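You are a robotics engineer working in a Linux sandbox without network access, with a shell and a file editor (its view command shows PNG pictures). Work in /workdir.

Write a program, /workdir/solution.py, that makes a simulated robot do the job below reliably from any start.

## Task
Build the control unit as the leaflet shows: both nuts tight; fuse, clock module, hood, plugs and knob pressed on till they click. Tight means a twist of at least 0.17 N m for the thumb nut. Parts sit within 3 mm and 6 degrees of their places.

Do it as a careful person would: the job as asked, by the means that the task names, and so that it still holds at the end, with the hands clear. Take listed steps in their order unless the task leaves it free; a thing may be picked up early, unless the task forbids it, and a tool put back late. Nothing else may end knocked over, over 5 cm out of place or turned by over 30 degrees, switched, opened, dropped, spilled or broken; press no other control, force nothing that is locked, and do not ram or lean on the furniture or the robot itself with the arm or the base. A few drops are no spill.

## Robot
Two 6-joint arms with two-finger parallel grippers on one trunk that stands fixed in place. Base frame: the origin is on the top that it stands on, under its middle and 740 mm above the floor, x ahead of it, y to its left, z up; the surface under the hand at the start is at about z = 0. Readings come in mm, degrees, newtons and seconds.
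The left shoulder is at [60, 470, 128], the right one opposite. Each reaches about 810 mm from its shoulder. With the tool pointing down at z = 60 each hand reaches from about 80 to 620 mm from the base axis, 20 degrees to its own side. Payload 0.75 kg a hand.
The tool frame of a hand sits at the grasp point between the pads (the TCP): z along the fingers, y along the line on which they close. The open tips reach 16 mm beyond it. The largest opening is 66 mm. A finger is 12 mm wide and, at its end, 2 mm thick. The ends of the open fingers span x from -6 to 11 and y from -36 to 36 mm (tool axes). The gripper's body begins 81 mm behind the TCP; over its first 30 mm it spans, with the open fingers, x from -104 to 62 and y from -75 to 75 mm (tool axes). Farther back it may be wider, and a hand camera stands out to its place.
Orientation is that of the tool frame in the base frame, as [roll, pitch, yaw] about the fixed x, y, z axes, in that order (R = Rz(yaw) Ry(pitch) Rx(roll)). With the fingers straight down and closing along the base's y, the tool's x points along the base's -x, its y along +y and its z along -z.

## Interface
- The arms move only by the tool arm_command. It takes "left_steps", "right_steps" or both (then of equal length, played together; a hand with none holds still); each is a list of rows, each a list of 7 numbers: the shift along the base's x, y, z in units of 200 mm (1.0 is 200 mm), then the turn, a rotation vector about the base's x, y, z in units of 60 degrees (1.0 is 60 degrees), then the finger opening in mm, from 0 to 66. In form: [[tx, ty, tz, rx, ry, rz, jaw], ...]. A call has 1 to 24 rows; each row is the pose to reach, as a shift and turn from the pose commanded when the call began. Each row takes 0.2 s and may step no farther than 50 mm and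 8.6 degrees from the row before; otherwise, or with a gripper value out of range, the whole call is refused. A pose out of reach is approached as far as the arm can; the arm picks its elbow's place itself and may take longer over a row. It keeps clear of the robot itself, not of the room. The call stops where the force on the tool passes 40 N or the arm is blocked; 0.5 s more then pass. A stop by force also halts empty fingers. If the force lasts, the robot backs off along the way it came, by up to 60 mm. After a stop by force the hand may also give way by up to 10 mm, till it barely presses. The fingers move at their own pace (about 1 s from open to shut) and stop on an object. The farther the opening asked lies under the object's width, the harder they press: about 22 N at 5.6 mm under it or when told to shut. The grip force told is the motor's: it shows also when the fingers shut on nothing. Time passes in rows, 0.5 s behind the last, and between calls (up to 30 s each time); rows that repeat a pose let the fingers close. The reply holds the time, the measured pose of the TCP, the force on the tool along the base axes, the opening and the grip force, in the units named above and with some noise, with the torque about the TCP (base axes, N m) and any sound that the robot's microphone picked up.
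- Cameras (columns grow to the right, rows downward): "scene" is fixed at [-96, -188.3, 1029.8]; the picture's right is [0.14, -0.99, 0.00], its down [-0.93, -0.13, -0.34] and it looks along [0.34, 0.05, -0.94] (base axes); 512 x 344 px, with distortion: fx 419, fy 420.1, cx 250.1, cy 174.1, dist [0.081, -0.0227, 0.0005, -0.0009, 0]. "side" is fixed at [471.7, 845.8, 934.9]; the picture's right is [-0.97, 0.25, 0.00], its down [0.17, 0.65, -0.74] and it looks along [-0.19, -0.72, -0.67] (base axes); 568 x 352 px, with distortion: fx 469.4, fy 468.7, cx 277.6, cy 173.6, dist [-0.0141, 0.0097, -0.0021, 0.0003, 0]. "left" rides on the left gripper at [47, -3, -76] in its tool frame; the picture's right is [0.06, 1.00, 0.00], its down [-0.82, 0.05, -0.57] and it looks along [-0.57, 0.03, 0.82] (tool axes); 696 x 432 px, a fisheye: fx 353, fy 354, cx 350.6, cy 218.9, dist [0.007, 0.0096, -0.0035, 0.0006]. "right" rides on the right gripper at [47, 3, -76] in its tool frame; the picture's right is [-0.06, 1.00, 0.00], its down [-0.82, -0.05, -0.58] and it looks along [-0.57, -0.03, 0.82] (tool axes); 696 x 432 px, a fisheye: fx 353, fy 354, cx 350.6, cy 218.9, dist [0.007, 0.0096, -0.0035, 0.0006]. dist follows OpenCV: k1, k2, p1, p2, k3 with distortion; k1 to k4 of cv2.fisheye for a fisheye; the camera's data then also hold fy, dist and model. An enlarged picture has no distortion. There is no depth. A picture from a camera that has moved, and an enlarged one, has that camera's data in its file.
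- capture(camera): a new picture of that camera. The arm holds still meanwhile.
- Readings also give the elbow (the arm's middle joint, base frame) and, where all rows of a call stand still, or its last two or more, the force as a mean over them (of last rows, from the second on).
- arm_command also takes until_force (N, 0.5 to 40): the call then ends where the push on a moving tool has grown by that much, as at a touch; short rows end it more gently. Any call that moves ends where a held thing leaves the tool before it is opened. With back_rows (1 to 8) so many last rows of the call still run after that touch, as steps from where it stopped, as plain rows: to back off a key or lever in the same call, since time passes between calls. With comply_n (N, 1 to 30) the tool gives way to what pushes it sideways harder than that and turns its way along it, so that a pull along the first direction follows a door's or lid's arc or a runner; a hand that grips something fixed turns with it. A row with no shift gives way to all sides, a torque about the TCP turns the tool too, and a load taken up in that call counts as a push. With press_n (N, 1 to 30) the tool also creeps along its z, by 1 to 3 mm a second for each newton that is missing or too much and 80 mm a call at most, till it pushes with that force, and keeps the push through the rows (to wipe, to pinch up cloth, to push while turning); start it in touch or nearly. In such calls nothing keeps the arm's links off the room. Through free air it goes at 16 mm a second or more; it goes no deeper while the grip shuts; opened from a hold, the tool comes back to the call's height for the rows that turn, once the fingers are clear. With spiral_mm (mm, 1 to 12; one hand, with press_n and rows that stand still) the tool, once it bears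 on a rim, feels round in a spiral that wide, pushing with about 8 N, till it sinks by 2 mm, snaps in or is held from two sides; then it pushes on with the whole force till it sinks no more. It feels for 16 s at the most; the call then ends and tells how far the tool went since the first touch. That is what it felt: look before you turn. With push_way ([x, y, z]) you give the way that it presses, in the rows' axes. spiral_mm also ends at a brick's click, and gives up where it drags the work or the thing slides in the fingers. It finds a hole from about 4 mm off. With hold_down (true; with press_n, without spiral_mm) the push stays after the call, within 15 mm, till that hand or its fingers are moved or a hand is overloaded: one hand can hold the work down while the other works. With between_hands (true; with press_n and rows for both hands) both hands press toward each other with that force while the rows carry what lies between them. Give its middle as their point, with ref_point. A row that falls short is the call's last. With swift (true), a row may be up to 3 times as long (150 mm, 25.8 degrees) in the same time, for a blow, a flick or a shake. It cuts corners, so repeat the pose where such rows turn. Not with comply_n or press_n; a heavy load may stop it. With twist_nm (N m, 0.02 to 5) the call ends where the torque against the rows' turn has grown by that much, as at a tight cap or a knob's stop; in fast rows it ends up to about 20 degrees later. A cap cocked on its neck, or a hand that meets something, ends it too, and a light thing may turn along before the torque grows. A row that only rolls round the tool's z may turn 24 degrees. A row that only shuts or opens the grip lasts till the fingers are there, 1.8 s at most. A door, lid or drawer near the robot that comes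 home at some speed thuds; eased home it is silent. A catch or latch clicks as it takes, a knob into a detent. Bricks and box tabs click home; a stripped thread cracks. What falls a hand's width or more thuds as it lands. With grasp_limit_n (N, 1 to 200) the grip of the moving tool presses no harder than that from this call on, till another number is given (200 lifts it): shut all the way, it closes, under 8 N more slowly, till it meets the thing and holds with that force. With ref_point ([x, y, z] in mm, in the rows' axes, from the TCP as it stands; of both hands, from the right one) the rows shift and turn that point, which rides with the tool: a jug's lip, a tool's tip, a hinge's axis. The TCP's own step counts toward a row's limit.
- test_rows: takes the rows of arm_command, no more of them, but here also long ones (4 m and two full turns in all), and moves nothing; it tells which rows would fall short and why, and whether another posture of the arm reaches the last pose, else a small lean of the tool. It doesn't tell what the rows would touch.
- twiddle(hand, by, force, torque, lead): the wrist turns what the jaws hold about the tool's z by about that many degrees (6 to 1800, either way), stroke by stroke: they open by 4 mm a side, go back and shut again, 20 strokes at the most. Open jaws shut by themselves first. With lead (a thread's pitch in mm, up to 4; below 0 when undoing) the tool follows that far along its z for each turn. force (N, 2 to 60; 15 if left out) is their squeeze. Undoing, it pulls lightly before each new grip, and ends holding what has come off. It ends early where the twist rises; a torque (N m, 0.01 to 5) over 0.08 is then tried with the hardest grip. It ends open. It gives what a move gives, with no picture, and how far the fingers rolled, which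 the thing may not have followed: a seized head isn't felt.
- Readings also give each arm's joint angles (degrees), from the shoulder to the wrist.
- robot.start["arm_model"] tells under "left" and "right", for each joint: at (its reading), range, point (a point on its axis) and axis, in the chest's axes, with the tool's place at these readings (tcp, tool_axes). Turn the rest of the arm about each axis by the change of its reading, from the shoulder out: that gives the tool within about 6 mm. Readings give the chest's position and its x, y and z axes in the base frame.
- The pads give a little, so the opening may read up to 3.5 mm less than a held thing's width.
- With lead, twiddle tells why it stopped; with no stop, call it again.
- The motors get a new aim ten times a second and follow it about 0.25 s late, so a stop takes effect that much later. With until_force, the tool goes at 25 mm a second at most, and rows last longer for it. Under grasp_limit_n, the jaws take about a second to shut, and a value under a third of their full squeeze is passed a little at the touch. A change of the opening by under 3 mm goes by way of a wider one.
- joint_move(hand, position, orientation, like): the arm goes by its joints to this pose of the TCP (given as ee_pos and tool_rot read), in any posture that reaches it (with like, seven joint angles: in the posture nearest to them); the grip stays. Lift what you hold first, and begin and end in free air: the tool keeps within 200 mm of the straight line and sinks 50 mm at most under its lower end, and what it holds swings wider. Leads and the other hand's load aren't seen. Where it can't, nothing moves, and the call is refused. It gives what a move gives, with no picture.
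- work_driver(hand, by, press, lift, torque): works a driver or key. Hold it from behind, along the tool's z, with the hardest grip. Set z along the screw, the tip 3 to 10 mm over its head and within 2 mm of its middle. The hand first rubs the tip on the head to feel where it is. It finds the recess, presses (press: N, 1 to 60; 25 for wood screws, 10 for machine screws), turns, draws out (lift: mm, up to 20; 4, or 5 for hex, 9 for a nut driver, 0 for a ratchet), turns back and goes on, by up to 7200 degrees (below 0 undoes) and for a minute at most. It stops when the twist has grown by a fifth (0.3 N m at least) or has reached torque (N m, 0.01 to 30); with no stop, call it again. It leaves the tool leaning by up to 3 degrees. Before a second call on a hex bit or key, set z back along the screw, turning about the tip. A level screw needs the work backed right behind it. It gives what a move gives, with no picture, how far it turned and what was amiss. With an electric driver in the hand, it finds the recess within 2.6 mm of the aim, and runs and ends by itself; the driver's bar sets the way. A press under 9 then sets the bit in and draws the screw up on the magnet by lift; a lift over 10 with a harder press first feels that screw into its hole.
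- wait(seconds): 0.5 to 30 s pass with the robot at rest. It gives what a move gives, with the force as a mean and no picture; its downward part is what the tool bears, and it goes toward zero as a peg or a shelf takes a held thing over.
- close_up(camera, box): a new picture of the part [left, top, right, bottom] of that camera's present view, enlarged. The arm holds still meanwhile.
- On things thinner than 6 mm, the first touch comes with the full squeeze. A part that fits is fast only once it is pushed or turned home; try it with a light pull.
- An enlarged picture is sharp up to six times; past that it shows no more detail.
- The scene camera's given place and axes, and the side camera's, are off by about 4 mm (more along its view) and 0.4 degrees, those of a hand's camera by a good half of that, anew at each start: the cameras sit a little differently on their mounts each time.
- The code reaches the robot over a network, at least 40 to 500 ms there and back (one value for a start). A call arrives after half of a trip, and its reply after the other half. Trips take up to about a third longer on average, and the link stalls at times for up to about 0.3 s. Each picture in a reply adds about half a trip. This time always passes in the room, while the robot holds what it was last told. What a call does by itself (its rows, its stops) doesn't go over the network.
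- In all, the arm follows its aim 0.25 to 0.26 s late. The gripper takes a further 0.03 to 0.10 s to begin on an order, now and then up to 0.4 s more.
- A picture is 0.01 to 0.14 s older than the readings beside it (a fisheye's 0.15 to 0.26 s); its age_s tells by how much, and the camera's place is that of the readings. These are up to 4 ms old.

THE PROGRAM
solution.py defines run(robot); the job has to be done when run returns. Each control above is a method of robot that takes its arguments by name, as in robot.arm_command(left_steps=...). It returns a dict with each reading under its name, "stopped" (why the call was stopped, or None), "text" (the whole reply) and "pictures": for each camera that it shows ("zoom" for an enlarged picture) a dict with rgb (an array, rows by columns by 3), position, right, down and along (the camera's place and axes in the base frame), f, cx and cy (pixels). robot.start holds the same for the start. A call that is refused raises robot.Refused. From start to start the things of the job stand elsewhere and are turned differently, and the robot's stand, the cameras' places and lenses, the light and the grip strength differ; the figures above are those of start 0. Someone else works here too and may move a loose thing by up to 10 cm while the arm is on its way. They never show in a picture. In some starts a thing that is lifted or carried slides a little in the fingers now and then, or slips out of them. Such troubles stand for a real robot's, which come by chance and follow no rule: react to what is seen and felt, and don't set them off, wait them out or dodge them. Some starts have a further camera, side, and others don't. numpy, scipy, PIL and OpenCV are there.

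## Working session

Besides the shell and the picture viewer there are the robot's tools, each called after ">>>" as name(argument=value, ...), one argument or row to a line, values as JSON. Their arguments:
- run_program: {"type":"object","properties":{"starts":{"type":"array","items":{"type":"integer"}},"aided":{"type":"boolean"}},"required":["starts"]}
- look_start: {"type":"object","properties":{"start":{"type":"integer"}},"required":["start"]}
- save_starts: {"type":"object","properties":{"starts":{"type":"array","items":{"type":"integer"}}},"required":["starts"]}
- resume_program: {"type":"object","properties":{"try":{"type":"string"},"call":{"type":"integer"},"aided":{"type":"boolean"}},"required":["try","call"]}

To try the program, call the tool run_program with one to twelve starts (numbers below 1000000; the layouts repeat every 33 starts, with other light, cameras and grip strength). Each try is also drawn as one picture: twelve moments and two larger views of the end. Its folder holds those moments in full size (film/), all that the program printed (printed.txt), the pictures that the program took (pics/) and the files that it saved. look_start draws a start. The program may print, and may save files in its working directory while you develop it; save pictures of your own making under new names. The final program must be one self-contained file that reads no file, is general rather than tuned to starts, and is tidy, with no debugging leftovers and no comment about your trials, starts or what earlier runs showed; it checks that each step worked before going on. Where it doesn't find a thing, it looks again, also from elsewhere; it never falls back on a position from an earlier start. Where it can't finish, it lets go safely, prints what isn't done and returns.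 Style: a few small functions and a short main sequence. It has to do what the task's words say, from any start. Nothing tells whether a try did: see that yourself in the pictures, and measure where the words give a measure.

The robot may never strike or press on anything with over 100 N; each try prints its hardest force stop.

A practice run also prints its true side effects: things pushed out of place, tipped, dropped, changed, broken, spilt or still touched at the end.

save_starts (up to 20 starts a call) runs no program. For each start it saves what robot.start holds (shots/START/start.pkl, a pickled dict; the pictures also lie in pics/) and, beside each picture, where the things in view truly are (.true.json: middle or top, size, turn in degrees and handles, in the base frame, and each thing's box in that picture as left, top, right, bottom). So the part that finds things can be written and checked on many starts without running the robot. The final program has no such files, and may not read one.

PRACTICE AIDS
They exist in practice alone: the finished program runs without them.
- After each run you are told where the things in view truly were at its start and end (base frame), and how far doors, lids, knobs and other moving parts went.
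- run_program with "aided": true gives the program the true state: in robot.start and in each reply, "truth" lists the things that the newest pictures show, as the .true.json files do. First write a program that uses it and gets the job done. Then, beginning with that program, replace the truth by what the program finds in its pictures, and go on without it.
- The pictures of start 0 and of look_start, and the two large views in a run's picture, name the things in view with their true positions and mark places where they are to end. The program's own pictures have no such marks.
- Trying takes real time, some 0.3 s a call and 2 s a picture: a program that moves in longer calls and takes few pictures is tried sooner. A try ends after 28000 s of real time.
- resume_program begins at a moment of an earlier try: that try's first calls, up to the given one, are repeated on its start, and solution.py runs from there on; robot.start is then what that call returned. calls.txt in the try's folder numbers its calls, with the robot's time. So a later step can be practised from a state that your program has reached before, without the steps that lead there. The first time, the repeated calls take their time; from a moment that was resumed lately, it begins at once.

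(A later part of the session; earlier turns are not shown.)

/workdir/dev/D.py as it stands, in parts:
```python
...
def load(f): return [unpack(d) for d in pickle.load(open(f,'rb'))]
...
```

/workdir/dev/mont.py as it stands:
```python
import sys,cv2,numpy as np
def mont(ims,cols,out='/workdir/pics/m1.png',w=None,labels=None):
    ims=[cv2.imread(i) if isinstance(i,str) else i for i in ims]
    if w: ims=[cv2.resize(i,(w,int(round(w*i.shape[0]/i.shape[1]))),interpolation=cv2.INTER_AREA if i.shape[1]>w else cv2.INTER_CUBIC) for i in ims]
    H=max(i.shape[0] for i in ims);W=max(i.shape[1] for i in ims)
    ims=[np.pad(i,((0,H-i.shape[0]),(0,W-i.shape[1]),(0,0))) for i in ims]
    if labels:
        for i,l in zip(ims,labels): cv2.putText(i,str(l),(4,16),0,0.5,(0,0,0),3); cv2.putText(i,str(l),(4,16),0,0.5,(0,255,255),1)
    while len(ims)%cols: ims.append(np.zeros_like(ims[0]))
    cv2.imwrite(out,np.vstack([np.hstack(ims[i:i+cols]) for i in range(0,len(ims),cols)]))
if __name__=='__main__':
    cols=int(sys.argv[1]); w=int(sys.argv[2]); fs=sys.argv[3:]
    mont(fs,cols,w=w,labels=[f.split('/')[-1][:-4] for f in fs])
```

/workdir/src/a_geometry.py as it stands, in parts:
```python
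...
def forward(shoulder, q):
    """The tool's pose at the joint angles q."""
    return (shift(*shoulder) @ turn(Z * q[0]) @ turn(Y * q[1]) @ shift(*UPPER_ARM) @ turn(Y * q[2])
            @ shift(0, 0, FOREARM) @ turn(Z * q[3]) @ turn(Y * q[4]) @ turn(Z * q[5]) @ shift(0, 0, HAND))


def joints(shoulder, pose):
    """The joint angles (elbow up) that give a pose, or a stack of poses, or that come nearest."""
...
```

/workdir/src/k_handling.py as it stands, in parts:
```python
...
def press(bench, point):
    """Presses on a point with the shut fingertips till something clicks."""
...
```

```bash
cd /workdir; cat src/j_bench.py src/k_handling.py
```

```text
# ---------------------------------------------------------------- the bench

class Bench:
    """The arms and what is known of the things. The unit is the base with all that has been put on it."""

    def __init__(self, robot):
        self.arms = [Arm(robot, side) for side in ('left', 'right')]
        stands = [disc('any', *arm.shoulder[:2], 2 * STAND + 48, 0, 45) for arm in self.arms]
        mast = [disc('any', 0, 0, width, 0, height) for width, height in [(128, 45), (96, 120), (50, 400)]]
        self.fixed = [Thing(Solid([block]), np.eye(4)) for block in stands + mast]
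        self.furniture, self.loose, self.unit = [], [], [Thing(SHAPES['base'], np.eye(4), 'base')]
        self.doubted, self.busy = [], None  # things that a close look did not bear out; the arm last at work
        self.random, self.failures = np.random.default_rng(0), 0  # after failures, other ways are tried

    @property
    def base(self):
        return self.unit[0]

    @property
    def top(self):
        return [thing for thing in self.unit if not thing.shape.small][-1]

    @property
    def clicks(self):
        return sum(arm.clicks for arm in self.arms)

    def arms_for(self, point, reach=0):
        """The nearer arm, and the other too if it is within that reach."""
        arms = sorted(self.arms, key=lambda arm: arm.reach(point))
        return arms[:1 + (arms[1].reach(point) < reach)]

    def things(self, but=None):
        return [thing for thing in self.fixed + self.furniture + self.loose + self.unit if thing is not but]

    def relief(self, but=None):
        return Relief(self.things(but))

    def survey(self, parts, place):
        """Looks over the whole bench for the furniture, the unit and these parts; the first may be at its place by now."""
        self.make_way()
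        views = survey(self.arms, self.random.uniform(-20, 20, 3) * [1, 1, 0.5] * (self.failures > 1))
        if self.arms[0].grey is None:
            self.fixed += leaflets(calibrate(self.arms, views))
            for arm in self.arms:
                arm.grey = bench_grey([view for view in views if view.arm is arm])
        dump_views(views)  #DBG
        self.furniture = take_stock(views, ['tray', 'foam'], self.fixed)
        self.furniture += [Thing(SHAPES['jig'], shift(285, thing.pose[1, 3], 0)) for thing in self.furniture if thing.kind == 'foam']
        self.find_unit(views, [self.top] + [Thing(SHAPES[kind], self.base.pose @ place, kind) for kind in parts[:1] if not SHAPES[kind].small])
        found = take_stock(views, sorted(parts, key=lambda kind: kind != 'hood') + ['rack'], self.fixed + self.furniture + self.unit, self.doubted)
        self.furniture += [thing for thing in found if thing.kind == 'rack']
        self.loose = [thing for thing in found if thing.kind != 'rack']
        log('survey', *['%s:%.2f' % (t.kind[:4], t.dbg[0]) for t in self.furniture + self.loose if t.kind])  #DBG

    def find_unit(self, views, tops):
        """Finds the unit by one of the things that may be uppermost on it."""
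        for top in tops:
            for seen_top in take_stock(views, [top.kind], self.fixed + self.furniture, level=top.pose[2, 3]):
                if abs(seen_top.pose[2, 3] - top.pose[2, 3]) < 4:
                    pose = seen_top.pose @ inverse(top.pose) @ self.base.pose
                    self.unit = carried(self.unit, self.base.pose, shift(*seen_top.pose[:2, 3], 0) @ align(X, pose[:3, 0] * [1, 1, 0]))
                    return
        if not self.base.pose[:2, 3].any():
            raise Trouble('the base is not to be seen')

    def track(self, views, part=None):
        """Finds the unit anew in close views, for it slides on the bench. The part may be on it."""
        guesses = [self.unit + [part]] * bool(part) + [self.unit] * (not part or not part.shape.small)
        offsets, found = [(0, 0), *itertools.product((-6, 6), repeat=2), (12, 0), (-12, 0), (0, 12), (0, -12)], []
        for (x, y), guess in itertools.product(offsets, guesses):
            things = carried(guess, np.eye(4), shift(x, y, 0))
            large = things[:1] + [thing for thing in things[1:] if not thing.shape.small][-1:]
            others = [thing for thing in things if thing not in large]
            fitted = fit(large, views, 5, others, spread=(3, 3, 0.7, 0.2, 0.2, 3))
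            found.append((outline(fitted[-1], views, [*others, *fitted]), fitted[0].pose))
            if found[-1][0] > 0.5:
                break
        score, pose = max(found, key=lambda pair: pair[0])
        log('track', gap(self.base.pose, pose), *[q for q, _ in found], pic=(views[-1], [*views[-1].cover[1:], *carried(guesses[0], self.base.pose, pose)]))  #DBG
        if score < 0.39:
            raise Trouble('the unit is not where it was')
        self.unit = carried(self.unit, self.base.pose, pose)

    def free_spots(self, thing, relief, count=5):
        """Open places that both arms reach, apart from each other."""
        grid = np.stack(np.meshgrid(np.arange(100, 420, 10), np.arange(-200, 120, 10), [0.0]), -1).reshape(-1, 3)
        clear = cv2.distanceTransform(np.uint8(relief.heights < 1), cv2.DIST_L2, 5)[relief.cells(grid)] - thing.shape.radius
        reach = np.max([arm.reach(grid) for arm in self.arms], axis=0)
        worth = np.where(clear > 8, np.minimum(clear, 45) - np.maximum(reach - 490, 0) / 4, -np.inf)
        spots = []
        while len(spots) < count and worth.max() > -np.inf:
            spots.append(grid[worth.argmax()])
            worth[np.linalg.norm(grid - spots[-1], axis=1) < 50] = -np.inf
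        return spots

    def grasps(self, thing, relief, spare):
        ways = grasps(thing, self.arms_for(thing.centre, PICKING_REACH if thing.shape.small else 999), relief, spare)
        for grasp in ways:
            grasp.cost += self.random.uniform(0, 2 * self.failures)
        return sorted(ways, key=lambda grasp: grasp.cost)

    def mounting(self, thing, goal, relief, spare):
        options = [(grasp, goal @ spins(thing.kind), grasp.arm.reach(goal[:3, 3]) / 100) for grasp in self.grasps(thing, relief, spare)
                   if grasp.arm in self.arms_for(goal[:3, 3], FITTING_REACH if thing.shape.small else 999)]
        return next(moves(thing, options, relief, min(spare, 1)), None)

    def layings(self, thing, ways, relief):
        return moves(thing, settings_down(thing, ways, self.free_spots(thing, relief)), relief, 3)

    def plan(self, thing, goal):
        """A grasp, the pose to take the thing to, and whether that is the goal or only a spot to grasp it anew; or None."""
        relief, left = self.relief(thing), turns_left(thing.kind, thing.pose[2, :3])
        for spare in (2, 0, -3):
            move = self.mounting(thing, goal, relief, spare)
            if move:
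                return *move, True
            tried, helpful = [], []
            for grasp, pose in self.layings(thing, self.grasps(thing, relief, spare)[:60], relief):
                if len(tried) < 40 and not any(np.allclose(pose, other, atol=0.1) for other in tried):
                    tried.append(pose)
                    if self.mounting(thing.at(pose), goal, relief, 2):
                        return grasp, pose, False
                    after, away = turns_left(thing.kind, pose[2, :3]), np.linalg.norm(thing.at(pose).centre - thing.centre)
                    helpful += [(grasp, pose, False)] * bool(after < left or after == left > 0 and away > 30)
            if helpful:
                return helpful[0]

    def make_way(self, arm=None):
        """Parks the arm that was last at work, unless it is this one."""
        if self.busy not in (arm, None):
            lift(self.busy)
            park(self.busy)
        self.busy = arm

    def go(self, arm, pose, jaw=None):
        """Up, across and down to the pose."""
        self.make_way(arm)
        lift(arm)
        arm.swing(perch(arm, pose), jaw)
        if not np.allclose(perch(arm, pose), pose):
            arm.slide(pose, speed=120)

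    def look(self, arm, points, tool=None, jaw=None):
        """Enlarged pictures of the points from two sides, with the hand turned about as the given tool."""
        middle, size, views = (points.min(0) + points.max(0)) / 2, np.ptp(points, axis=0).max(), []
        height = max(TRAVEL_HEIGHT + 18, points[:, 2].max() + 0.5 * size)
        start = arm.wanted if tool is None else arm.angles(tool)
        stations = list(itertools.product(range(0, 360, 15), (0, -12, 12), (10, 90)))
        for side in (45, -45):
            poses = np.array([tool_pose([*middle[:2], height], heading, pitch) @ shift(back, side, 0) for heading, pitch, back in stations])
            self.go(arm, handiest(arm, poses, start, np.array(stations)[:, 2] / 20), jaw)
            views.append(arm.close_up(points, 1.2 + 25 / size))
        return views

    def examine(self, thing, goal):
        """Finds a loose part again from close by, with the hand that is likely to take it."""
        grasp = (self.plan(thing, goal) or [None])[0]
        views = self.look(*([grasp.arm, thing.corners, thing.pose @ grasp.pose, grasp.opening] if grasp else
                            [self.arms_for(thing.centre)[0], thing.corners, None, 66]))
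        cover, relief = self.things(thing), self.relief(thing)
        fitted, = fit([thing], views, 8, cover)
        found = [(credit(fitted, views, cover, relief), fitted)]
        if thing.shape.small:
            place = np.r_[fitted.centre[:2], max(0, fitted.corners[:, 2].min() - 8)]
            found.append(search(thing.kind, views, place, attitudes(thing.kind, thorough=True), cover, relief))
        score, fitted = max(found, key=lambda pair: pair[0])
        fitted, = fit([fitted], views, 2, cover)
        log('examine', views[0].arm.side, gap(thing.pose, fitted.pose), 'tilt', angle(fitted.pose[:3, 2], Z), *[q for q, _ in found], 'o', outline(fitted, views, cover), settled(fitted, relief).centre - fitted.centre, pic=(views[1], [fitted]))  #DBG
        if score < 0.22 or outline(fitted, views, cover) < 0.4:
            self.doubted.append(thing)
            raise Trouble(f'the {thing.kind} is not where it was')
        fitted, = fit([settled(fitted, relief)], views[-1:], 2, cover, (2, 2, 0.1, 0.3, 0.3, 1))
        self.loose[self.loose.index(thing)] = fitted
        return fitted

    def strays(self, kind):
        """Looks for such a part lying on the unit."""
        views = self.look(self.arms_for(self.base.centre)[0], np.vstack([thing.corners for thing in self.unit]), jaw=66)
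        level, heading = self.base.own(apply(self.top.pose, self.top.shape.blocks[0][2]))[0, 2], rotvec(self.base.pose)[2]
        if SHAPES[kind].small:
            places, turns = itertools.product(range(-72, 73, 24), (-12, 12), [level]), attitudes(kind, thorough=True)
        else:
            places, turns = [(0, 0, z) for z in np.arange(level, 80, 16)], sum((attitudes(kind, heading + spin) for spin in (-8, 0, 8)), [])
        relief = self.relief()
        found = [search(kind, views, place, turns, self.unit, relief) for place in apply(self.base.pose, list(places))]
        found = [(score, thing) for score, thing in found if all(np.linalg.norm(thing.centre - part.centre) > 9 for part in self.unit)]
        log('strays', *[q for q, _ in found])  #DBG
        return [thing for score, thing in sorted(found, key=lambda pair: -pair[0])[:1] if score > 0.25]


def carried(things, start, end):
    """The things, moved along with a frame that goes from one pose to another."""
    return [thing.at(end @ inverse(start) @ thing.pose) for thing in things]


def handiest(arm, poses, start, costs=0):
    q = arm.angles(poses)
    return poses[np.argmin(costs + lean(poses) + np.maximum(8 - reach_margin(arm, q), 0) + abs(q - start).max(1) / 40)]


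def perch(arm, tool):
    """The pose above the given one from which the hand, and what it holds, can swing over everything."""
    outward = np.cross(Z, unit((tool[:3, 3] - arm.shoulder) * [1, 1, 0]))
    corners = np.vstack([hand(66, 66).corners] + ([arm.held.corners] if arm.held else []))
    poses = [nudged(tool, np.r_[0, 0, 0, tilt * outward]) for tilt in (0, 10, -10, 20, -20, 30)]
    poses = np.array([raised(pose, max(TRAVEL_HEIGHT - apply(pose, corners)[:, 2].min(), 0)) for pose in poses])
    return poses[np.argmax(np.minimum(reach_margin(arm, arm.angles(poses)), 2))]


def lift(arm):
    if strides(arm.pose, perch(arm, arm.pose), STRIDE) > 0.2:
        arm.slide(perch(arm, arm.pose))


# ---------------------------------------------------------------- picking up and setting down

def pick(bench, thing, grasp):
    """Takes a loose part, after a last look at it from just above."""
    arm, cover = grasp.arm, bench.things(thing)
    bench.go(arm, raised(thing.pose @ grasp.pose, 35), grasp.opening)
    views = [arm.close_up(thing.corners, 1.5)]
    fitted, = fit([thing], views, 4, cover, (3, 3, 0.1, 0.3, 0.3, 0.01 if thing.kind in ROUND else 3))
    log('hover', gap(thing.pose, fitted.pose), outline(fitted, views, cover), 'tilt', angle(-(thing.pose @ grasp.pose)[:3, 2], Z), grasp.pose[:3, 3], pic=(views[0], [fitted]))  #DBG
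    if outline(fitted, views, cover) < 0.52:
        bench.doubted.append(thing)
        raise Trouble(f'the {thing.kind} is not where it was')
    tool = fitted.pose @ grasp.pose
    arm.slide(raised(tool, 20), speed=80)
    arm.creep(tool, 2)
    arm.bear(tool[2, 3] + 0.3, 5, 3)
    arm.ease()
    arm.grip(0)
    log('shut', gap(tool, arm.pose), arm.read('opening'), grasp.width)  #DBG
    if abs(arm.read('opening') - grasp.width + 1) > 3:
        raise Trouble(f'the fingers missed the {thing.kind}')
    arm.held = thing.at(shift(*(inverse(arm.pose) @ tool)[:3, 3] * [1, 0, 1]) @ inverse(grasp.pose))
    arm.origin = fitted.pose
    bench.loose.remove(thing)
    arm.slide(raised(arm.pose, 20), speed=50)


def look_in_hand(arm, points=()):
    """Sees how the held part sits in the fingers, in a picture that also takes in the points."""
    view = arm.close_up(np.vstack([apply(arm.pose, arm.held.corners), *points]), 1.4)
    expected, found = view.cover.pop(), []
    for pitch, slid in itertools.product((0, -12, 12, -24, 24), (0, 5)):
        start = expected.at(view.tool @ shift(*PAD + Z * slid) @ turn(Y * pitch) @ shift(*-PAD) @ arm.held.pose)
        thing, = fit([start], [view], 4 if start.shape.small else 8, spread=(2, 0.7, 1.5, 2, 6, 2), axes=view.tool)
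        found.append((outline(thing, [view]) * (0.9 if found else 1), thing))
        if found[0][0] > 0.6:
            break
    score, thing = max(found, key=lambda pair: pair[0])
    log('in hand', gap(inverse(view.tool) @ expected.pose @ shift(*expected.shape.centre), inverse(view.tool) @ thing.pose @ shift(*thing.shape.centre)), *[q for q, _ in found], arm.read('opening'), pic=(view, [thing]))  #DBG
    if score < 0.4 or arm.read('opening') < 2:
        raise Trouble(f'the {thing.kind} is not in the fingers as it was')
    arm.held = thing.at(inverse(view.tool) @ thing.pose)
    view.cover.append(thing)
    return view


def let_go(arm):
    """Opens the fingers a little and rises."""
    arm.ease()
    arm.held = None
    arm.grip(arm.read('opening') + 8)
    arm.slide(raised(arm.pose, 25), speed=60)


def set_down(bench, arm, pose):
    thing, tool = arm.held.at(pose), pose @ inverse(arm.held.pose)
    bench.go(arm, raised(tool, 25))
    arm.creep(raised(tool, 5), 2)
    arm.bear(tool[2, 3] - 1.5, 4.5, 4)
    log('down', gap(tool, arm.pose))  #DBG
    let_go(arm)
    bench.loose.append(thing)
    return thing


def fetch(bench, kind, place):
    """Picks up such a part, setting it down and grasping it anew till it is held so that it can be mounted.

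    Gives the arm, and the place turned as the part will sit there.
    """
    parts = [thing for thing in bench.loose if thing.kind == kind]
    if not parts:
        raise Trouble(f'no {kind} is to be seen')
    thing, goal = parts[bench.failures // 2 % len(parts)], bench.base.pose @ place
    for _ in range(5):
        thing = bench.examine(thing, goal)
        move = bench.plan(thing, goal)
        if not move:
            raise Trouble(f'there is no way to grasp the {kind}')
        grasp, pose, final = move
        pick(bench, thing, grasp)
        if final:
            return grasp.arm, inverse(bench.base.pose) @ pose
        thing = set_down(bench, grasp.arm, pose)
    raise Trouble(f'the {kind} could not be turned upright')


def free_hand(bench):
    """Lays what the working hand holds on a free spot, or else back where it was."""
    arm = bench.busy
    if arm and arm.held and arm.read('opening') > 2:
        lift(arm)
        thing, width = arm.held.at(arm.pose @ arm.held.pose), arm.read('opening')
        layings = bench.layings(thing, [Grasp(arm, inverse(arm.held.pose), width, width, 0)], bench.relief())
        set_down(bench, arm, next(layings, (None, arm.origin))[1])
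    elif arm and (arm.held or arm.jaw == 0):
        let_go(arm)


# ---------------------------------------------------------------- mounting

CLICKING = ('fuse', 'clock module', 'hood', 'green plug', 'orange plug', 'knob')


def guide_for(bench, kind):
    """That piece of the unit which guides such a part, and what may hide it."""
    if bench.top.kind == 'hood':
        display = [thing for thing in bench.unit if 'board' in thing.kind][-1]
        return Thing(SHAPES['terminals'], display.pose), bench.unit[bench.unit.index(bench.top) + 1:]
    guide = bench.top if kind in CLICKING and kind != 'hood' else bench.base
    return guide, [thing for thing in bench.unit if thing is not guide]


def line_up(bench, arm, place, entry):
    """Brings the held part over its place and measures both; gives the tool's pose with the part at home."""
    tool, small = bench.base.pose @ place @ inverse(arm.held.pose), arm.held.shape.small
    corners, whole = apply(tool, arm.held.corners), np.vstack([thing.corners for thing in bench.unit])
    height = entry + 22 if small else max(entry + 22, whole[:, 2].max() - corners[:, 2].min() + 12)
    aside = tool[:3, 1] * [1, 1, 0] * (40 if small else 45 + 1.2 * arm.held.shape.size[2])
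    beside = [perch(arm, shift(*way * aside) @ perch(arm, raised(tool, height))) for way in (1, -1)]
    bench.go(arm, handiest(arm, np.array(beside), arm.angles(tool)))
    views = [arm.close_up(whole)]
    arm.slide(perch(arm, raised(tool, height)))
    if arm.pose[2, 3] > tool[2, 3] + height + 8:
        arm.slide(raised(tool, height), speed=100)
    views.append(look_in_hand(arm, [corners]))
    bench.track(views)
    guide, cover = guide_for(bench, arm.held.kind)
    fitted, = fit([guide], views, 1.5, cover, (0.5, 0.5, 0.1, 0.1, 0.1, 0.3))
    log('guide', gap(guide.pose, fitted.pose), outline(fitted, views, cover))  #DBG
    return fitted.pose @ inverse(guide.pose) @ bench.base.pose @ place @ inverse(arm.held.pose)


def close_in(arm, tool):
    """Creeps down to the pose, starting anew till the tool ends right on it."""
    for attempt in range(5):
        if attempt or angle(arm.pose[:3, 2], tool[:3, 2]) > 1.5:
            height = max(arm.pose[2, 3] - tool[2, 3], 18)
            arm.take_bearings()
            arm.slide(raised(tool, height + 14), speed=80)
            arm.slide(raised(tool, height), speed=80)
        miss = arm.creep(tool, 4)
        log(' close in', miss, gap(tool, arm.pose))  #DBG
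        if miss < 0.7 + 0.1 * attempt:
            return


def thread_on(bench, arm, place, entry):
    """Gets the held part into its guide, trying anew where it meets the rim; gives the tool's height at home."""
    kind, clicks = arm.held.kind, arm.clicks
    for attempt in range(6):
        aside = shift(*turn(Z * 90 * attempt)[:3, 0] * 0.8 * (attempt > 1))
        tool = line_up(bench, arm, place, entry)
        home = tool @ arm.held.pose
        close_in(arm, aside @ raised(tool, entry + 2))
        arm.bear(tool[2, 3] + entry - 4.5, 13 if kind in CLICKING else 7, 6.5)
        if arm.clicks > clicks:
            return tool[2, 3]
        look_in_hand(arm)
        ends = np.outer([-0.35, 0.35], X * arm.held.shape.size)
        depths = entry - (apply(arm.pose @ arm.held.pose, ends) - apply(home, ends))[:, 2]
        log('probe', gap(home, arm.pose @ arm.held.pose), depths, arm.read('contact_force'))  #DBG
        if depths.min() > 1.7:
            return (home @ inverse(arm.held.pose))[2, 3]
        arm.ease()
        arm.slide(raised(arm.pose, 20), speed=50)
    raise Trouble(f'the {kind} does not go in')


def mount(bench, kind, place, entry):
    """Fetches such a part, lowers it to its place, presses it there if it is one that clicks, and lets go."""
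    arm, place = fetch(bench, kind, place)
    clicks = arm.clicks
    height = thread_on(bench, arm, place, entry)
    if kind in CLICKING:
        if arm.clicks == clicks:
            arm.bear(height - 6, 22)
        arm.bear(height - 6, 14, 3)
    else:
        arm.bear(height + 0.5, 7, 14)
    log('home', arm.pose[2, 3] - height, arm.read('contact_force'))  #DBG
    if 'board' in kind and arm.pose[2, 3] > height + 8:
        raise Trouble(f'the {kind} jams')
    let_go(arm)


def press(bench, point):
    """Presses on a point with the shut fingertips till something clicks."""
    arm, relief = bench.arms_for(point)[0], bench.relief()
    poses = [tool_pose(point, heading) @ shift(-PAD[0], 0, -15.5) for heading in range(0, 360, 15)]
    poses = [pose for pose in poses if relief.clears(apply(raised(pose, 9), hand_points(0, 0)), 1)] or poses
    tool = handiest(arm, np.array(poses), arm.wanted)
    bench.go(arm, raised(tool, 22), 0)
    close_in(arm, raised(tool, 3))
    arm.bear(tool[2, 3] - 14, 24)
    arm.ease()
    arm.slide(raised(arm.pose, 20), speed=50)


def inspect(bench, kind, place, entry):
    """Looks at a place on the unit; gives how high above it such a part stands there, or None if none does."""
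    part = Thing(SHAPES[kind], bench.base.pose @ place, kind)
    arm = bench.busy or bench.arms_for(part.centre)[0]
    views = bench.look(arm, apply(part.pose, part.shape.centre + (part.shape.corners - part.shape.centre) * (3 if part.shape.small else 1)), jaw=66)
    bench.track(views, part)
    home = bench.base.pose @ place
    starts = [part.at(raised(home, height)) for height in ([0, entry / 2, entry] if entry < 15 else [0])]
    found = [fit(fit([start], views, 4, bench.unit), views, 2, bench.unit)[0] for start in starts]
    seen_part = max(found, key=lambda thing: agreement(thing, views, bench.unit))
    miss = gap(home, seen_part.pose)
    log('placed', miss, outline(seen_part, views, bench.unit), agreement(seen_part, views, bench.unit), pic=(views[0], [seen_part, *bench.unit]))  #DBG
    askew = max(angle(seen_part.pose[:3, 2], home[:3, 2]), abs(miss[5]) * (kind not in ROUND))
    aside = np.linalg.norm((seen_part.centre - part.at(home).centre)[:2])
    borne_out = outline(seen_part, views, bench.unit) > 0.4 and agreement(seen_part, views, bench.unit) > 0.18
    if borne_out and aside < 2.7 and askew < (9 if part.shape.small else 4):
        return miss[2]
```

```bash
cd /workdir; cat src/l_nuts.py src/m_main.py; cat dev/S.py dev/D.py dev/ed.py dev/lg.sh
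```

```text
# ---------------------------------------------------------------- tightening a nut

TIGHT = 0.3  # N m; well above what is asked, for the reading holds some friction
NUT_OPENING = 33


def stroke_at(bench, arm, pose):
    """The upright tool round a nut at this pose, rolled right back, and how far it has room to roll from there."""
    tool, relief = shift(*pose[:2, 3], pose[2, 3] + 21) @ DOWN, bench.relief()
    rolls = np.arange(-165, 166, 15)
    poses = tool @ turn(np.outer(rolls - arm.angles(tool)[5], Z))
    free = [relief.clears(apply(pose, hand_points(NUT_OPENING, 24)), 2) for pose in poses]
    first, last = max(((i, j) for i, j in itertools.combinations(range(len(rolls)), 2) if all(free[i:j + 1])),
                      key=lambda pair: pair[1] - pair[0], default=(0, 6))
    return poses[first], rolls[last] - rolls[first]


def turn_nut(arm, stroke, nearly_home):
    """One stroke; tells whether the nut is tight. Near its seat the hand presses down, lest the base turn along."""
    height, start = arm.pose[2, 3], arm.wanted[5]
    if not nearly_home:
        arm.shove(-3 * Z)
        arm.roll(stroke, 20, twist_nm=0.1)
        log(' rolled', arm.wanted[5] - start, arm.pose[2, 3] - height, arm.read('contact_force'), '%.3f' % arm.twist)  #DBG
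        return False
    arm.bear(height - 3, 14, 3)
    log(' pressed', arm.pose[2, 3] - height, arm.read('contact_force'), '%.3f' % arm.twist)  #DBG
    seated = arm.roll(stroke - 15, 5, twist_nm=0.08)
    log(' crept', arm.wanted[5] - start, arm.pose[2, 3] - height, arm.read('contact_force'), '%.3f' % arm.twist)  #DBG
    if seated:
        arm.bear(height - 3.5, 14, 3)
        for _ in range(6):
            arm.roll(3, 1.5)
            log('  tighten', arm.wanted[5] - start, arm.pose[2, 3] - height, arm.read('contact_force'), '%.3f' % arm.twist)  #DBG
            if arm.twist > TIGHT:
                return True
    return False


def screw_down(bench, place, height):
    """Runs a nut down its post from that height and tightens it, finding it anew before each stroke."""
    arm = bench.arms_for((bench.base.pose @ place)[:3, 3])[0]
    nut = Thing(SHAPES['nut'], raised(bench.base.pose @ place, height), 'nut')
    bench.go(arm, raised(stroke_at(bench, arm, nut.pose)[0], 22), NUT_OPENING)
    views = [arm.close_up(bench.top.corners)]
    for _ in range(18):
        bench.track(views, nut)
        nut, = fit([nut.at(raised(bench.base.pose @ place, height))], views, 3, bench.unit, (0.5, 0.5, 2, 1, 1, 0.01))
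        if outline(nut, views, bench.unit) < 0.45:
            raise Trouble('the nut is not on its post')
        height = gap(bench.base.pose @ place, nut.pose)[2]
        tool, stroke = stroke_at(bench, arm, nut.pose)
        log('nut', stroke, gap(bench.base.pose @ place, nut.pose), outline(nut, views, bench.unit), truth(arm), pic=(views[-1], [nut]))  #DBG
        arm.slide(raised(tool, 17), speed=60)
        arm.creep(tool, 3)
        arm.bear(tool[2, 3], 6, 3)
        arm.grip(0)
        log(' grip', gap(tool, arm.pose), arm.read('opening'), arm.read('contact_force'), '%.3f' % arm.twist)  #DBG
        tight = turn_nut(arm, stroke, height < stroke / 330)
        arm.ease()
        arm.grip(NUT_OPENING)
        arm.slide(raised(arm.pose, 30), speed=80)
        if tight:
            return
        views = []
        for share in (0.5, 1):
            arm.roll(share * (arm.angles(tool)[5] - arm.wanted[5]), 23)
            views.append(arm.close_up(apply(nut.pose, nut.shape.corners * 2.5)))
    raise Trouble('the nut does not get tight')


# ---------------------------------------------------------------- the job

# The leaflet's steps: the part, its place in the axes of the base, and how high above that it enters its guide.
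STEPS = [
    ('supply board', (0, 0, 15), 57), ('fuse', (8, 3, 17.4), 7),
    *[('spacer', (*post, 16.6), 55.4) for post in POSTS], ('logic board', (0, 0, 38.6), 33.4), ('clock module', (4, 3, 41.4), 6.8),
    *[('spacer', (*post, 40.2), 31.8) for post in POSTS], ('display board', (0, 0, 62.2), 9.8),
    *[('nut', (*post, 63.8), 8.2) for post in POSTS], ('hood', (0, 0, 6.6), 5),
    ('green plug', (-15, 14, 71.8), 10.3), ('orange plug', (19, 14, 71.8), 10.3), ('knob', (19, -11, 84.2), 10),
]
ATTEMPTS = 6


def install(bench, steps, clicks):
    """Does the first of the steps, or what is left to do of it, and sees that the part sits at its place."""
    kind, place, entry = steps[0][0], shift(*steps[0][1]), steps[0][2]
    height = inspect(bench, kind, place, entry) if bench.failures else None
    if height is None:
        if bench.failures and sum(thing.kind == kind for thing in bench.loose) < sum(step[0] == kind for step in steps):
            bench.loose += bench.strays(kind)
        mount(bench, kind, place, entry)
        height = inspect(bench, kind, place, entry)
    if height is not None and kind == 'nut':
        screw_down(bench, place, height)
        height = inspect(bench, kind, place, entry)
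    if height is not None and kind in CLICKING and bench.clicks == clicks:
        press(bench, apply(raised(bench.base.pose @ place, height), [0, 2.5 * (kind == 'hood'), SHAPES[kind].corners[:, 2].max()]))
        height = inspect(bench, kind, place, entry)
    if height is None or height > (0.5 if kind == 'nut' else 3.2 if kind not in CLICKING else 5 if bench.clicks > clicks else 1.5):
        raise Trouble(f'the {kind} is not home')
    bench.unit.append(Thing(SHAPES[kind], bench.base.pose @ place, kind))


def work_on(bench, steps, robot):
    """Tries the first of the steps till it is done, with a new look at the whole bench after each failure."""
    clicks = bench.clicks
    for bench.failures in range(ATTEMPTS):
        try:
            if bench.failures or not bench.loose:
                free_hand(bench)
                bench.survey([step[0] for step in steps], shift(*steps[0][1]))
            install(bench, steps, clicks)
            return True
        except (Trouble, robot.Refused) as trouble:
            print(f'{steps[0][0]}: {trouble}')
            log('TROUBLE', f'{steps[0][0]}: {trouble}')  #DBG
            if bench.failures >= DEV_LIMIT: return False  #DBG
    return False


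def run(robot):
    bench, steps = Bench(robot), list(STEPS)
    bench, steps = dev_start(bench, steps)  #DBG
    while steps and work_on(bench, steps, robot):
        steps.pop(0)
        checkpoint(bench, len(STEPS) - len(steps))  #DBG
        if len(STEPS) - len(steps) >= DEV_UNTIL: break  #DBG
    try:
        free_hand(bench)
        bench.make_way()
    except (Trouble, robot.Refused) as trouble:
        print(trouble)
    print('Not done: ' + ', '.join(step[0] for step in steps) if steps else 'The control unit is built.')
"""loads all source pieces into one namespace"""
import glob,os
os.environ.setdefault('OPENBLAS_NUM_THREADS','1')
for _f in sorted(glob.glob('/workdir/src/[a-z]_*.py')):
    exec(compile(open(_f).read(),_f,'exec'),globals())
np.set_printoptions(precision=2,suppress=True,linewidth=200)
cv2.setNumThreads(1)
_pics=[0]
def log(*a,pic=None):
    import D
    if pic is not None:
        _pics[0]+=1; D.save_ov(pic[0],pic[1],'p%03d_%s'%(_pics[0],str(a[0]).replace(' ','_'))); a=a+('[p%d]'%_pics[0],)
    with open('log.txt','a') as f: print(*[('%.2f'%x if isinstance(x,(float,np.floating)) else x.round(1) if isinstance(x,np.ndarray) else x) for x in a],file=f)
def jlog(a):
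    import pickle
    if hasattr(a,'dbg') and 'runs' in os.getcwd():
        with open('jlog.pkl','ab') as f: pickle.dump((a.side,a.reply['clock'],a.shoulder,*a.dbg,a.wanted,a.ways,joints(a.shoulder,a.reading),a.read('contact_force')),f)

def heard(reply):
    for l in reply['text'].split('\n'):
        if l.strip() and not l.startswith(('left_','right_','chest','clock','stops so far')) and 'joints allow' not in l and ('pics/' not in l) and 'taken' not in l and 'times; it has' not in l: log('   **',l)
def dump_views(views):
    import D
    D.dump([D.pack(v) for v in views],'survey%d.pkl'%len(glob.glob('survey*.pkl')))
DEV_LIMIT,DEV_UNTIL,DEV_RESUME=9,99,None
def checkpoint(B,tag):
    import D; D.checkpoint(B,tag)
def dev_start(B,steps):
    import D
    if DEV_RESUME:
        B=D.restore(B.arms[0].robot.robot,DEV_RESUME); steps=steps[len(B.unit)-1:]
    return B,steps

_truth=[[]]
_heard=heard
def heard(reply):
    _heard(reply)
    if reply.get('truth'): _truth[0]=reply['truth']
def truth(arm): return ' '.join('%s:%s' % (t['name'][-4:],t['yaw'])+(':%s'%t['centre'][2] if 'nut' in t['name'] else '') for t in _truth[0] if isinstance(t,dict) and t['name'] in ('thumb nut','control unit base'))
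"""dev helpers"""
import pickle,json,glob,time
from S import *
def pack(v,**kw):
    d={k:x for k,x in v.__dict__.items() if k in('pose','focal','centre','dist','reading','jaw','mask')}
    d['png']=cv2.imencode('.png',v.rgb)[1]; d['side']=v.arm.side if hasattr(v,'arm') else None; d.update(kw); return d
def unpack(d):
    v=View.__new__(View); v.__dict__.update(d); v.rgb=cv2.imdecode(d['png'],1); v.blurred={}; return v
def load(f): return [unpack(d) for d in pickle.load(open(f,'rb'))]
def dump(vs,f): pickle.dump(vs,open(f,'wb'))
def truth_of(start):
    th={}
    for f in sorted(glob.glob(f'/workdir/shots/{start%33}/pics/*.true.json')):
        for t in json.load(open(f))['things']: th[(t['name'],tuple(t['centre']))]=t
    return list(th.values())
import os
def start_no(): return int(os.getcwd().split('start')[-1].split('_')[0])
def quick_arms(robot):
    arms=[Arm(robot,s) for s in ('left','right')]
    for a,e in zip(arms,pickle.load(open(f'/workdir/data/errors{start_no()}.pkl','rb'))): a.errors=e
    sv=load(f'/workdir/data/survey{start_no()}.pkl'); dress(sv,sv)
    for a in arms: a.grey=[v.arm.grey for v in sv if v.side==a.side][0]
    return arms

class FakeArm: pass
def dress(vs,survey):
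    """gives loaded views their arm's grey and fingers"""
    G=np.stack(np.meshgrid(np.arange(450,50,-8.),np.arange(300,-500,-8.),[0],indexing='ij'),-1).reshape(-1,3)
    arms={}
    for side in ('left','right'):
        a=arms[side]=FakeArm(); a.side=side; px=[]
        for v in survey:
            if v.side!=side: continue
            uv=v.pixels(G[v.shows(G)&(unit(v.pose[:3,3]-G)[...,2]>0.62)]).astype(int); uv=uv[v.mask[uv[:,1],uv[:,0]]>0]; px.append(v.rgb[uv[:,1],uv[:,0]])
        a.grey=np.median(np.vstack(px),axis=0)
    for v in vs:
        v.arm=arms[v.side]; s=1 if v.side=='right' else -1
        M=shift(47,2.8*s,-75.8); M[:3,:3]=Rotation.from_matrix(np.array([[-.06*s,1,0],[-.82,-.05*s,-.575],[-.57,-.035*s,.82]]).T).as_matrix()
        v.cover=[Thing(Solid(hand(v.jaw+5,v.jaw-5).blocks[4:]),v.pose@inverse(M))]
    return vs
def kind_of(t):
    n=t['name']
    if 'plug' in n: return 'green plug' if t['size'][0]>22 else 'orange plug'
    return {'control unit base':'base','control unit hood':'hood','thumb nut':'nut','control knob':'knob','blade fuse':'fuse'}.get(n,n)
def overlay(v,items,gain=1.0):
    im=(np.clip(v.rgb/v.arm.grey*0.5*gain,0,1)**0.75*255).astype(np.uint8)[...,::-1].copy()
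    for t in items:
        sp,P=seen(t,t.shape.edges,v,items,5000)
        for p in v.pixels(P): cv2.circle(im,(int(p[0]*16),int(p[1]*16)),16,(255,0,255),-1,cv2.LINE_AA,4)
    return im
def true_things(s):
    return [Thing(SHAPES[k],T,k) for k,q,T,t in pickle.load(open(f'/workdir/data/true{s}.pkl','rb'))]
def save_ov(v,items,name): cv2.imwrite(name+'.jpg',overlay(v,items))
class FakeRobot:
    def __init__(s,n): s.start=pickle.load(open(f'/workdir/shots/{n}/start.pkl','rb'))
def quick_bench(robot,n=None):
    n=start_no() if n is None else n
    B=Bench(robot); sv=load(f'/workdir/data/survey{n}.pkl'); dress(sv,sv)
    for a,e in zip(B.arms,pickle.load(open(f'/workdir/data/errors{n}.pkl','rb'))):
        a.errors=e; a.grey=[v.arm.grey for v in sv if v.side==a.side][0]
    W=true_things(n); B.unit=[t for t in W if t.kind=='base']; B.loose=[t for t in W if t.kind!='base']; B.loose=[settled(t,Relief([Thing(SHAPES[k],T,k) for k,T in pickle.load(open(f'/workdir/data/found{n}.pkl','rb')) if k in FURNITURE])) for t in B.loose]; B.views=sv
    F=[Thing(SHAPES[k],T,k) for k,T in pickle.load(open(f'/workdir/data/found{n}.pkl','rb'))]
    B.furniture=[t for t in F if t.kind in FURNITURE]; B.fixed+=leaflets(pickle.load(open(f'/workdir/data/cloud{n}.pkl','rb')))
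    return B

class Counted:
    """counts the calls, for checkpoints"""
    def __init__(s,robot,n=0): s.robot,s.n,s.start,s.Refused=robot,n,robot.start,robot.Refused
    def __getattr__(s,name):
        def f(**kw): s.n+=1; return getattr(s.robot,name)(**kw)
        return f
def checkpoint(B,tag):
    r=B.arms[0].robot; strip=lambda ts:[(t.kind or t.shape,t.pose) for t in ts]
    d=dict(n=r.n,arms=[{k:(v if k!='held' or v is None else strip([v])[0]) for k,v in a.__dict__.items() if k!='robot'} for a in B.arms],busy=B.busy and B.busy.side,**{k:strip(getattr(B,k)) for k in('fixed','furniture','loose','unit')})
    for a in d['arms']: a['reply']={k:v for k,v in a['reply'].items() if k!='pictures'}
    dump(d,'ck_%s.pkl'%tag); log('checkpoint',tag,'call',r.n,'clock',max(a.reply['clock'] for a in B.arms))
def restore(robot,f):
    d=pickle.load(open(f,'rb')); r=Counted(robot,d['n']) if robot else None; B=Bench.__new__(Bench); B.arms=[]
    th=lambda k,T:Thing(SHAPES[k],T,k) if isinstance(k,str) else Thing(k,T)
    for x in d['arms']:
        a=Arm.__new__(Arm); a.__dict__.update(x); a.robot=r; a.held=a.held and th(*a.held); B.arms.append(a)
    for k in('fixed','furniture','loose','unit'): setattr(B,k,[th(*x) for x in d[k]])
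    B.random,B.failures=np.random.default_rng(0),0; B.doubted=[]; B.busy={a.side:a for a in B.arms}.get(d['busy']); return B
def sub(f,a,b,c=1):
    s=open(f).read(); assert a in s,(f,a); open(f,'w').write(s.replace(a,b) if c==0 else s.replace(a,b,c))
def between(f,a,b,new):
    s=open(f).read(); i=s.index(a); j=s.index(b,i) if b else len(s); open(f,'w').write(s[:i]+new+s[j:])
#!/bin/bash
# lg.sh run start [exclude-regex] [width]
sed 's/  */ /g; s/\[ /[/g; s/ \]/]/g; s/-0\. /0 /g; s/\. / /g' /workdir/runs/$1_start$2/log.txt | grep -v "joints allow\|stops so far\|test_rows\|${3:-creep}" | cut -c1-${4:-160}
```

```bash
cd /workdir; cat solution.py; cat > dev/t_press.py <<'E'
import sys; sys.path[:0]=['/workdir/dev']
from D import *
for s in (0,2):
    sh,seqs=pickle.load(open(f'/workdir/runs/024_start{s}/press.pkl','rb'))
    for seq in seqs:
        a0,r0,f0,t0,j0=seq[0]
        print('start',s,'pose',r0[:3,3].round(0),'tool z',r0[:3,2].round(2),'x',r0[:3,0].round(2),'q',joints(sh,r0).round(0))
        for a,r,f,t,j in seq[1:]:
            print('   aim',gap(a0,a)[:3].round(1),'got',gap(r0,r).round(1),'F',np.round(f,1),'dq',(joints(sh,a)-joints(sh,r)).round(2))
E
python3 dev/t_press.py | sed 's/  */ /g' | head -90; cat dev/t_wall.py
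```

```text
import sys; sys.path[:0]=['/workdir/dev']
from D import *
import S
def run(robot):
    B=quick_bench(robot); rows=[]
    th=[t for t in B.loose if t.kind=='fuse'][0]; rel=B.relief()
    spot=B.free_spots(th,rel)[0]; print(spot)
    for a in B.arms: park(a)
    arm=B.arms[1]
    for pitch in (0,50):
      poses=np.array([tool_pose(spot+Z*1,h,0)@turn(Y*pitch)@shift(-3.4,0,-17) for h in range(0,360,45)])
      for T in poses:
        if reach_margin(arm,arm.angles(T))<6 or not rel.clears(apply(raised(T,6),hand_points(0,0)),3): continue
        B.go(arm,raised(T,20),0); arm.creep(raised(T,3),2)
        seq=[]
        for i in range(9):
            seq.append((arm.aim,arm.reading,arm.read('contact_force'),arm.read('torque'),arm.read('joint angles')))
            if arm.load>20: break
            arm.shove(-3*Z,speed=15)
        rows.append(seq); arm.ease(); arm.slide(raised(arm.pose,20),speed=50)
        if pitch==0 and len(rows)>=2: break
    dump((arm.shoulder,rows),'press.pkl')
    B.make_way()
    for r in range(520,600,10):
        T=tool_pose([60+r*.707,-470+r*.707,120],45); g=gap(arm.aim,T)
        t=robot.test_rows(right_steps=[[*map(float,g/np.repeat([200,60],3)),30]])
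        print(r,joints(arm.shoulder,T).round(0),t['text'][:150].replace('\n',' '))
start 0 pose [164. 33. 21.] tool z [-0.03 -0.04 -1. ] x [-1. -0.06 0.03] q [78. 40. 69. 1. 73. 74.]
 aim [ 0. 0. -3.] got [ 0.2 1.1 -1.9 0.3 0. -0. ] F [ 0.1 -2.4 0.6] dq [ 0.4 0.55 0.28 0.11 -0.36 0.19]
 aim [ 0. 0. -6.] got [ 0.2 2.6 -4.1 0.6 -0.1 -0. ] F [-0.3 -0.2 2.1] dq [ 0.36 0.54 0.46 0.12 -0.22 0.14]
 aim [ 0. 0. -9.] got [ 0.2 2.8 -4.6 0.6 -0.1 -0. ] F [-0.3 -2.2 6.1] dq [ 0.36 0.7 0.68 0.12 -0.6 0.13]
 aim [ 0. 0. -12.] got [ 0.2 2.8 -4.6 0.6 -0.1 -0. ] F [ 0.8 -3.5 10.4] dq [ 0.36 0.94 0.85 0.13 -1. 0.12]
 aim [ 0. 0. -15.] got [ 0.4 2.8 -4.4 0.8 -0.2 -0. ] F [ 1.1 -0.5 13.6] dq [ 0.36 1.35 0.74 0.17 -1.09 0.1 ]
 aim [ 0. 0. -18.] got [ 0.4 2.8 -4.4 0.9 -0.1 -0. ] F [-1.8 -7.1 16.9] dq [ 0.37 1.66 0.77 0.15 -1.34 0.11]
 aim [ 0. 0. -21.] got [ 0.4 2.8 -4.4 0.9 -0.1 -0. ] F [-1.2 -8. 19.5] dq [ 0.37 1.91 0.92 0.15 -1.74 0.1 ]
 aim [ 0. 0. -24.] got [ 0.4 2.8 -4.4 0.9 -0.1 -0. ] F [-1. -8.6 22.2] dq [ 0.37 2.17 1.06 0.15 -2.13 0.09]
start 0 pose [164. 35. 20.] tool z [-0.02 -0.04 -1. ] x [-0.66 -0.75 0.04] q [78. 40. 69. 1. 73. 29.]
 aim [ 0. 0. -3.] got [-0.1 2. -0.6 0.5 -0. -0. ] F [ 0.1 -2.5 1.8] dq [ 0.38 0.85 0.2 0.08 -0.28 0.36]
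 aim [ 0. 0. -6.] got [-0.7 2.7 -2.7 0.6 -0.1 -0. ] F [-0.5 0.3 2.7] dq [ 0.28 0.87 0.35 0.13 -0.36 0.25]
 aim [ 0. 0. -9.] got [-0.8 2.6 -3.2 0.6 -0.1 -0. ] F [ 0.5 -2.6 8.7] dq [ 0.27 1.09 0.44 0.13 -0.67 0.23]
 aim [ 0. 0. -12.] got [-0.8 2.6 -3.2 0.6 -0.1 -0. ] F [ 0.5 -2.9 11.2] dq [ 0.27 1.33 0.6 0.14 -1.08 0.22]
 aim [ 0. 0. -15.] got [-1. 2.7 -3.5 0.6 -0.1 -0. ] F [-0.5 -3.3 16.2] dq [ 0.25 1.54 0.76 0.14 -1.45 0.19]
 aim [ 0. 0. -18.] got [-1. 2.7 -3.5 0.8 -0.2 -0. ] F [-0.4 -4.2 17.7] dq [ 0.25 1.95 0.62 0.15 -1.49 0.18]
 aim [ 0. 0. -21.] got [-1. 2.6 -3.5 1. -0.2 -0. ] F [-0.8 -5.2 19.7] dq [ 0.24 2.39 0.42 0.16 -1.51 0.17]
 aim [ 0. 0. -24.] got [-1. 2.6 -3.5 1. -0.2 -0. ] F [ -1.6 -11.1 22.9] dq [ 0.24 2.64 0.56 0.16 -1.9 0.16]
start 2 pose [112. -53. 21.] tool z [-0.02 -0.01 -1. ] x [-1. 0.06 0.02] q [ 82. 22. 100. 1. 58. 85.]
 aim [ 0. 0. -3.] got [ 0.7 -0.5 -3. -0.1 0. 0. ] F [-1. -0.5 2.5] dq [-0.23 0.67 0.26 0.16 -0.13 -0.18]
 aim [ 0. 0. -6.] got [ 0.7 -1.1 -5.6 0. 0. 0. ] F [-0.2 0.4 1.8] dq [-0.21 0.87 0.02 0.15 0.01 -0.16]
 aim [ 0. 0. -9.] got [ 0.7 -1. -5.9 0. 0. 0. ] F [-1. -4.5 8.2] dq [-0.22 1.14 0.18 0.16 -0.42 -0.18]
 aim [ 0. 0. -12.] got [ 0.7 -1. -5.9 0. 0. 0. ] F [-1.3 -5.1 13.9] dq [-0.22 1.47 0.32 0.17 -0.88 -0.19]
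 aim [ 0. 0. -15.] got [ 0.7 -1. -5.9 0. 0. 0. ] F [-1. -6.2 19.3] dq [-0.22 1.79 0.46 0.18 -1.35 -0.21]
 aim [ 0. 0. -18.] got [ 0.8 -1. -5.9 0. -0. -0.1] F [-1.4 -8.1 23.6] dq [-0.2 2.12 0.6 0.18 -1.81 -0.31]
start 2 pose [112. -55. 20.] tool z [-0.02 -0.01 -1. ] x [-0.66 0.75 0.01] q [ 82. 22. 101. 1. 57. 130.]
 aim [ 0. 0. -3.] got [ 0. 0.7 -3.8 -0. -0. -0.1] F [-1.1 0.7 3.1] dq [-0.19 0.45 0.39 0.32 0.08 -0.42]
 aim [ 0. 0. -6.] got [ 0.1 0.9 -4.6 -0. -0. -0.1] F [0.8 0.9 8.7] dq [-0.18 0.65 0.55 0.33 -0.29 -0.43]
 aim [ 0. 0. -9.] got [ 0.1 0.8 -4.6 0.1 -0.1 -0.1] F [-0.8 -0.2 12.6] dq [-0.2 1.03 0.6 0.42 -0.64 -0.52]
 aim [ 0. 0. -12.] got [ 0.1 0.8 -4.6 0.2 -0.1 -0.1] F [-0.1 -1.9 16.1] dq [-0.2 1.44 0.62 0.41 -0.92 -0.52]
 aim [ 0. 0. -15.] got [ 0.1 0.8 -4.6 0.3 -0.1 -0.1] F [-1.9 -9.7 20.7] dq [-0.2 1.84 0.62 0.41 -1.19 -0.52]
import sys; sys.path[:0]=['/workdir/dev']
from D import *
from mont import mont
ims=[]
for s in (0,1,2,3,5,8,12,15):
    p=FakeRobot(s).start['pictures']['scene']; R=np.c_[p['right'],p['down'],p['along']]
    G=np.stack(np.meshgrid(np.arange(700,-300,-2.5),np.arange(200,-900,-2.5),[0.],indexing='ij'),-1)[:,:,0]
    uv=cv2.projectPoints(((G-p['position'])@R).reshape(-1,3),np.zeros(3),np.zeros(3),np.array([[p['f'],0,p['cx']],[0,p['fy'],p['cy']],[0,0,1.]]),np.array(p['dist']))[0].reshape(*G.shape[:2],2)
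    im=cv2.remap(p['rgb'][...,::-1],uv.astype(np.float32),None,1).copy()
    for y in(-600,-700): im[::4,int((200-y)/2.5)]=(0,255,255)
    im[280,::4]=(0,255,255); cv2.circle(im,(80,280),20,(0,0,255)); cv2.circle(im,(int(670/2.5),int(640/2.5)),46,(0,0,255))
    ims.append(im)
mont(ims,4)
```

```bash
cd /workdir; cat > dev/t_press.py <<'E'
import sys; sys.path[:0]=['/workdir/dev']
from D import *
for s in (0,2):
    sh,seqs=pickle.load(open(f'/workdir/runs/024_start{s}/press.pkl','rb'))
    T,Q=[],[]
    for seq in seqs:
        t_,q_=[],[]
        for a,r,f,t,j in seq:
            q=joints(sh,r); J=np.array([gap(r,forward(sh,q+0.01*d))*100 for d in np.eye(6)])
            tau=J[:,:3]@np.array(f)*57.3+J[:,3:]@np.array(t)*1000
            t_.append(tau); q_.append(q-joints(sh,a))
        T.append(np.array(t_)-np.mean(t_,0)); Q.append(np.array(q_)-np.mean(q_,0))
    T,Q=np.vstack(T),np.vstack(Q)
    print(s,'K',(T*Q).sum(0)/(Q*Q).sum(0),'corr',(T*Q).sum(0)/np.sqrt((Q*Q).sum(0)*(T*T).sum(0)),'sd',Q.std(0))
E
python3 dev/t_press.py; ls runs | tail -30; ls runs/023_start13 | grep -v jpg
```

```text
0 K [-701.82 5616.88 6367.56 -509.88  935.3   291.97] corr [-0.11  0.96  0.91 -0.12  0.73  0.54] sd [0.04 0.64 0.25 0.02 0.59 0.06]
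2 K [-1550.4   5105.71  4629.35  -523.14  1229.07   223.64] corr [-0.22  0.96  0.84 -0.2   0.91  0.66] sd [0.03 0.51 0.16 0.03 0.58 0.06]
019_start4
019_start7
019_start9
020_start0
020_start1
020_start3
021_start0
021_start5
022_start0
022_start1
022_start11
022_start2
022_start3
022_start4
022_start5
022_start6
022_start7
022_start9
023_start1
023_start10
023_start11
023_start12
023_start13
023_start3
023_start4
023_start5
023_start7
023_start8
024_start0
024_start2
calls.txt
film
film.png
log.txt
pics
printed.txt
solution.py
```

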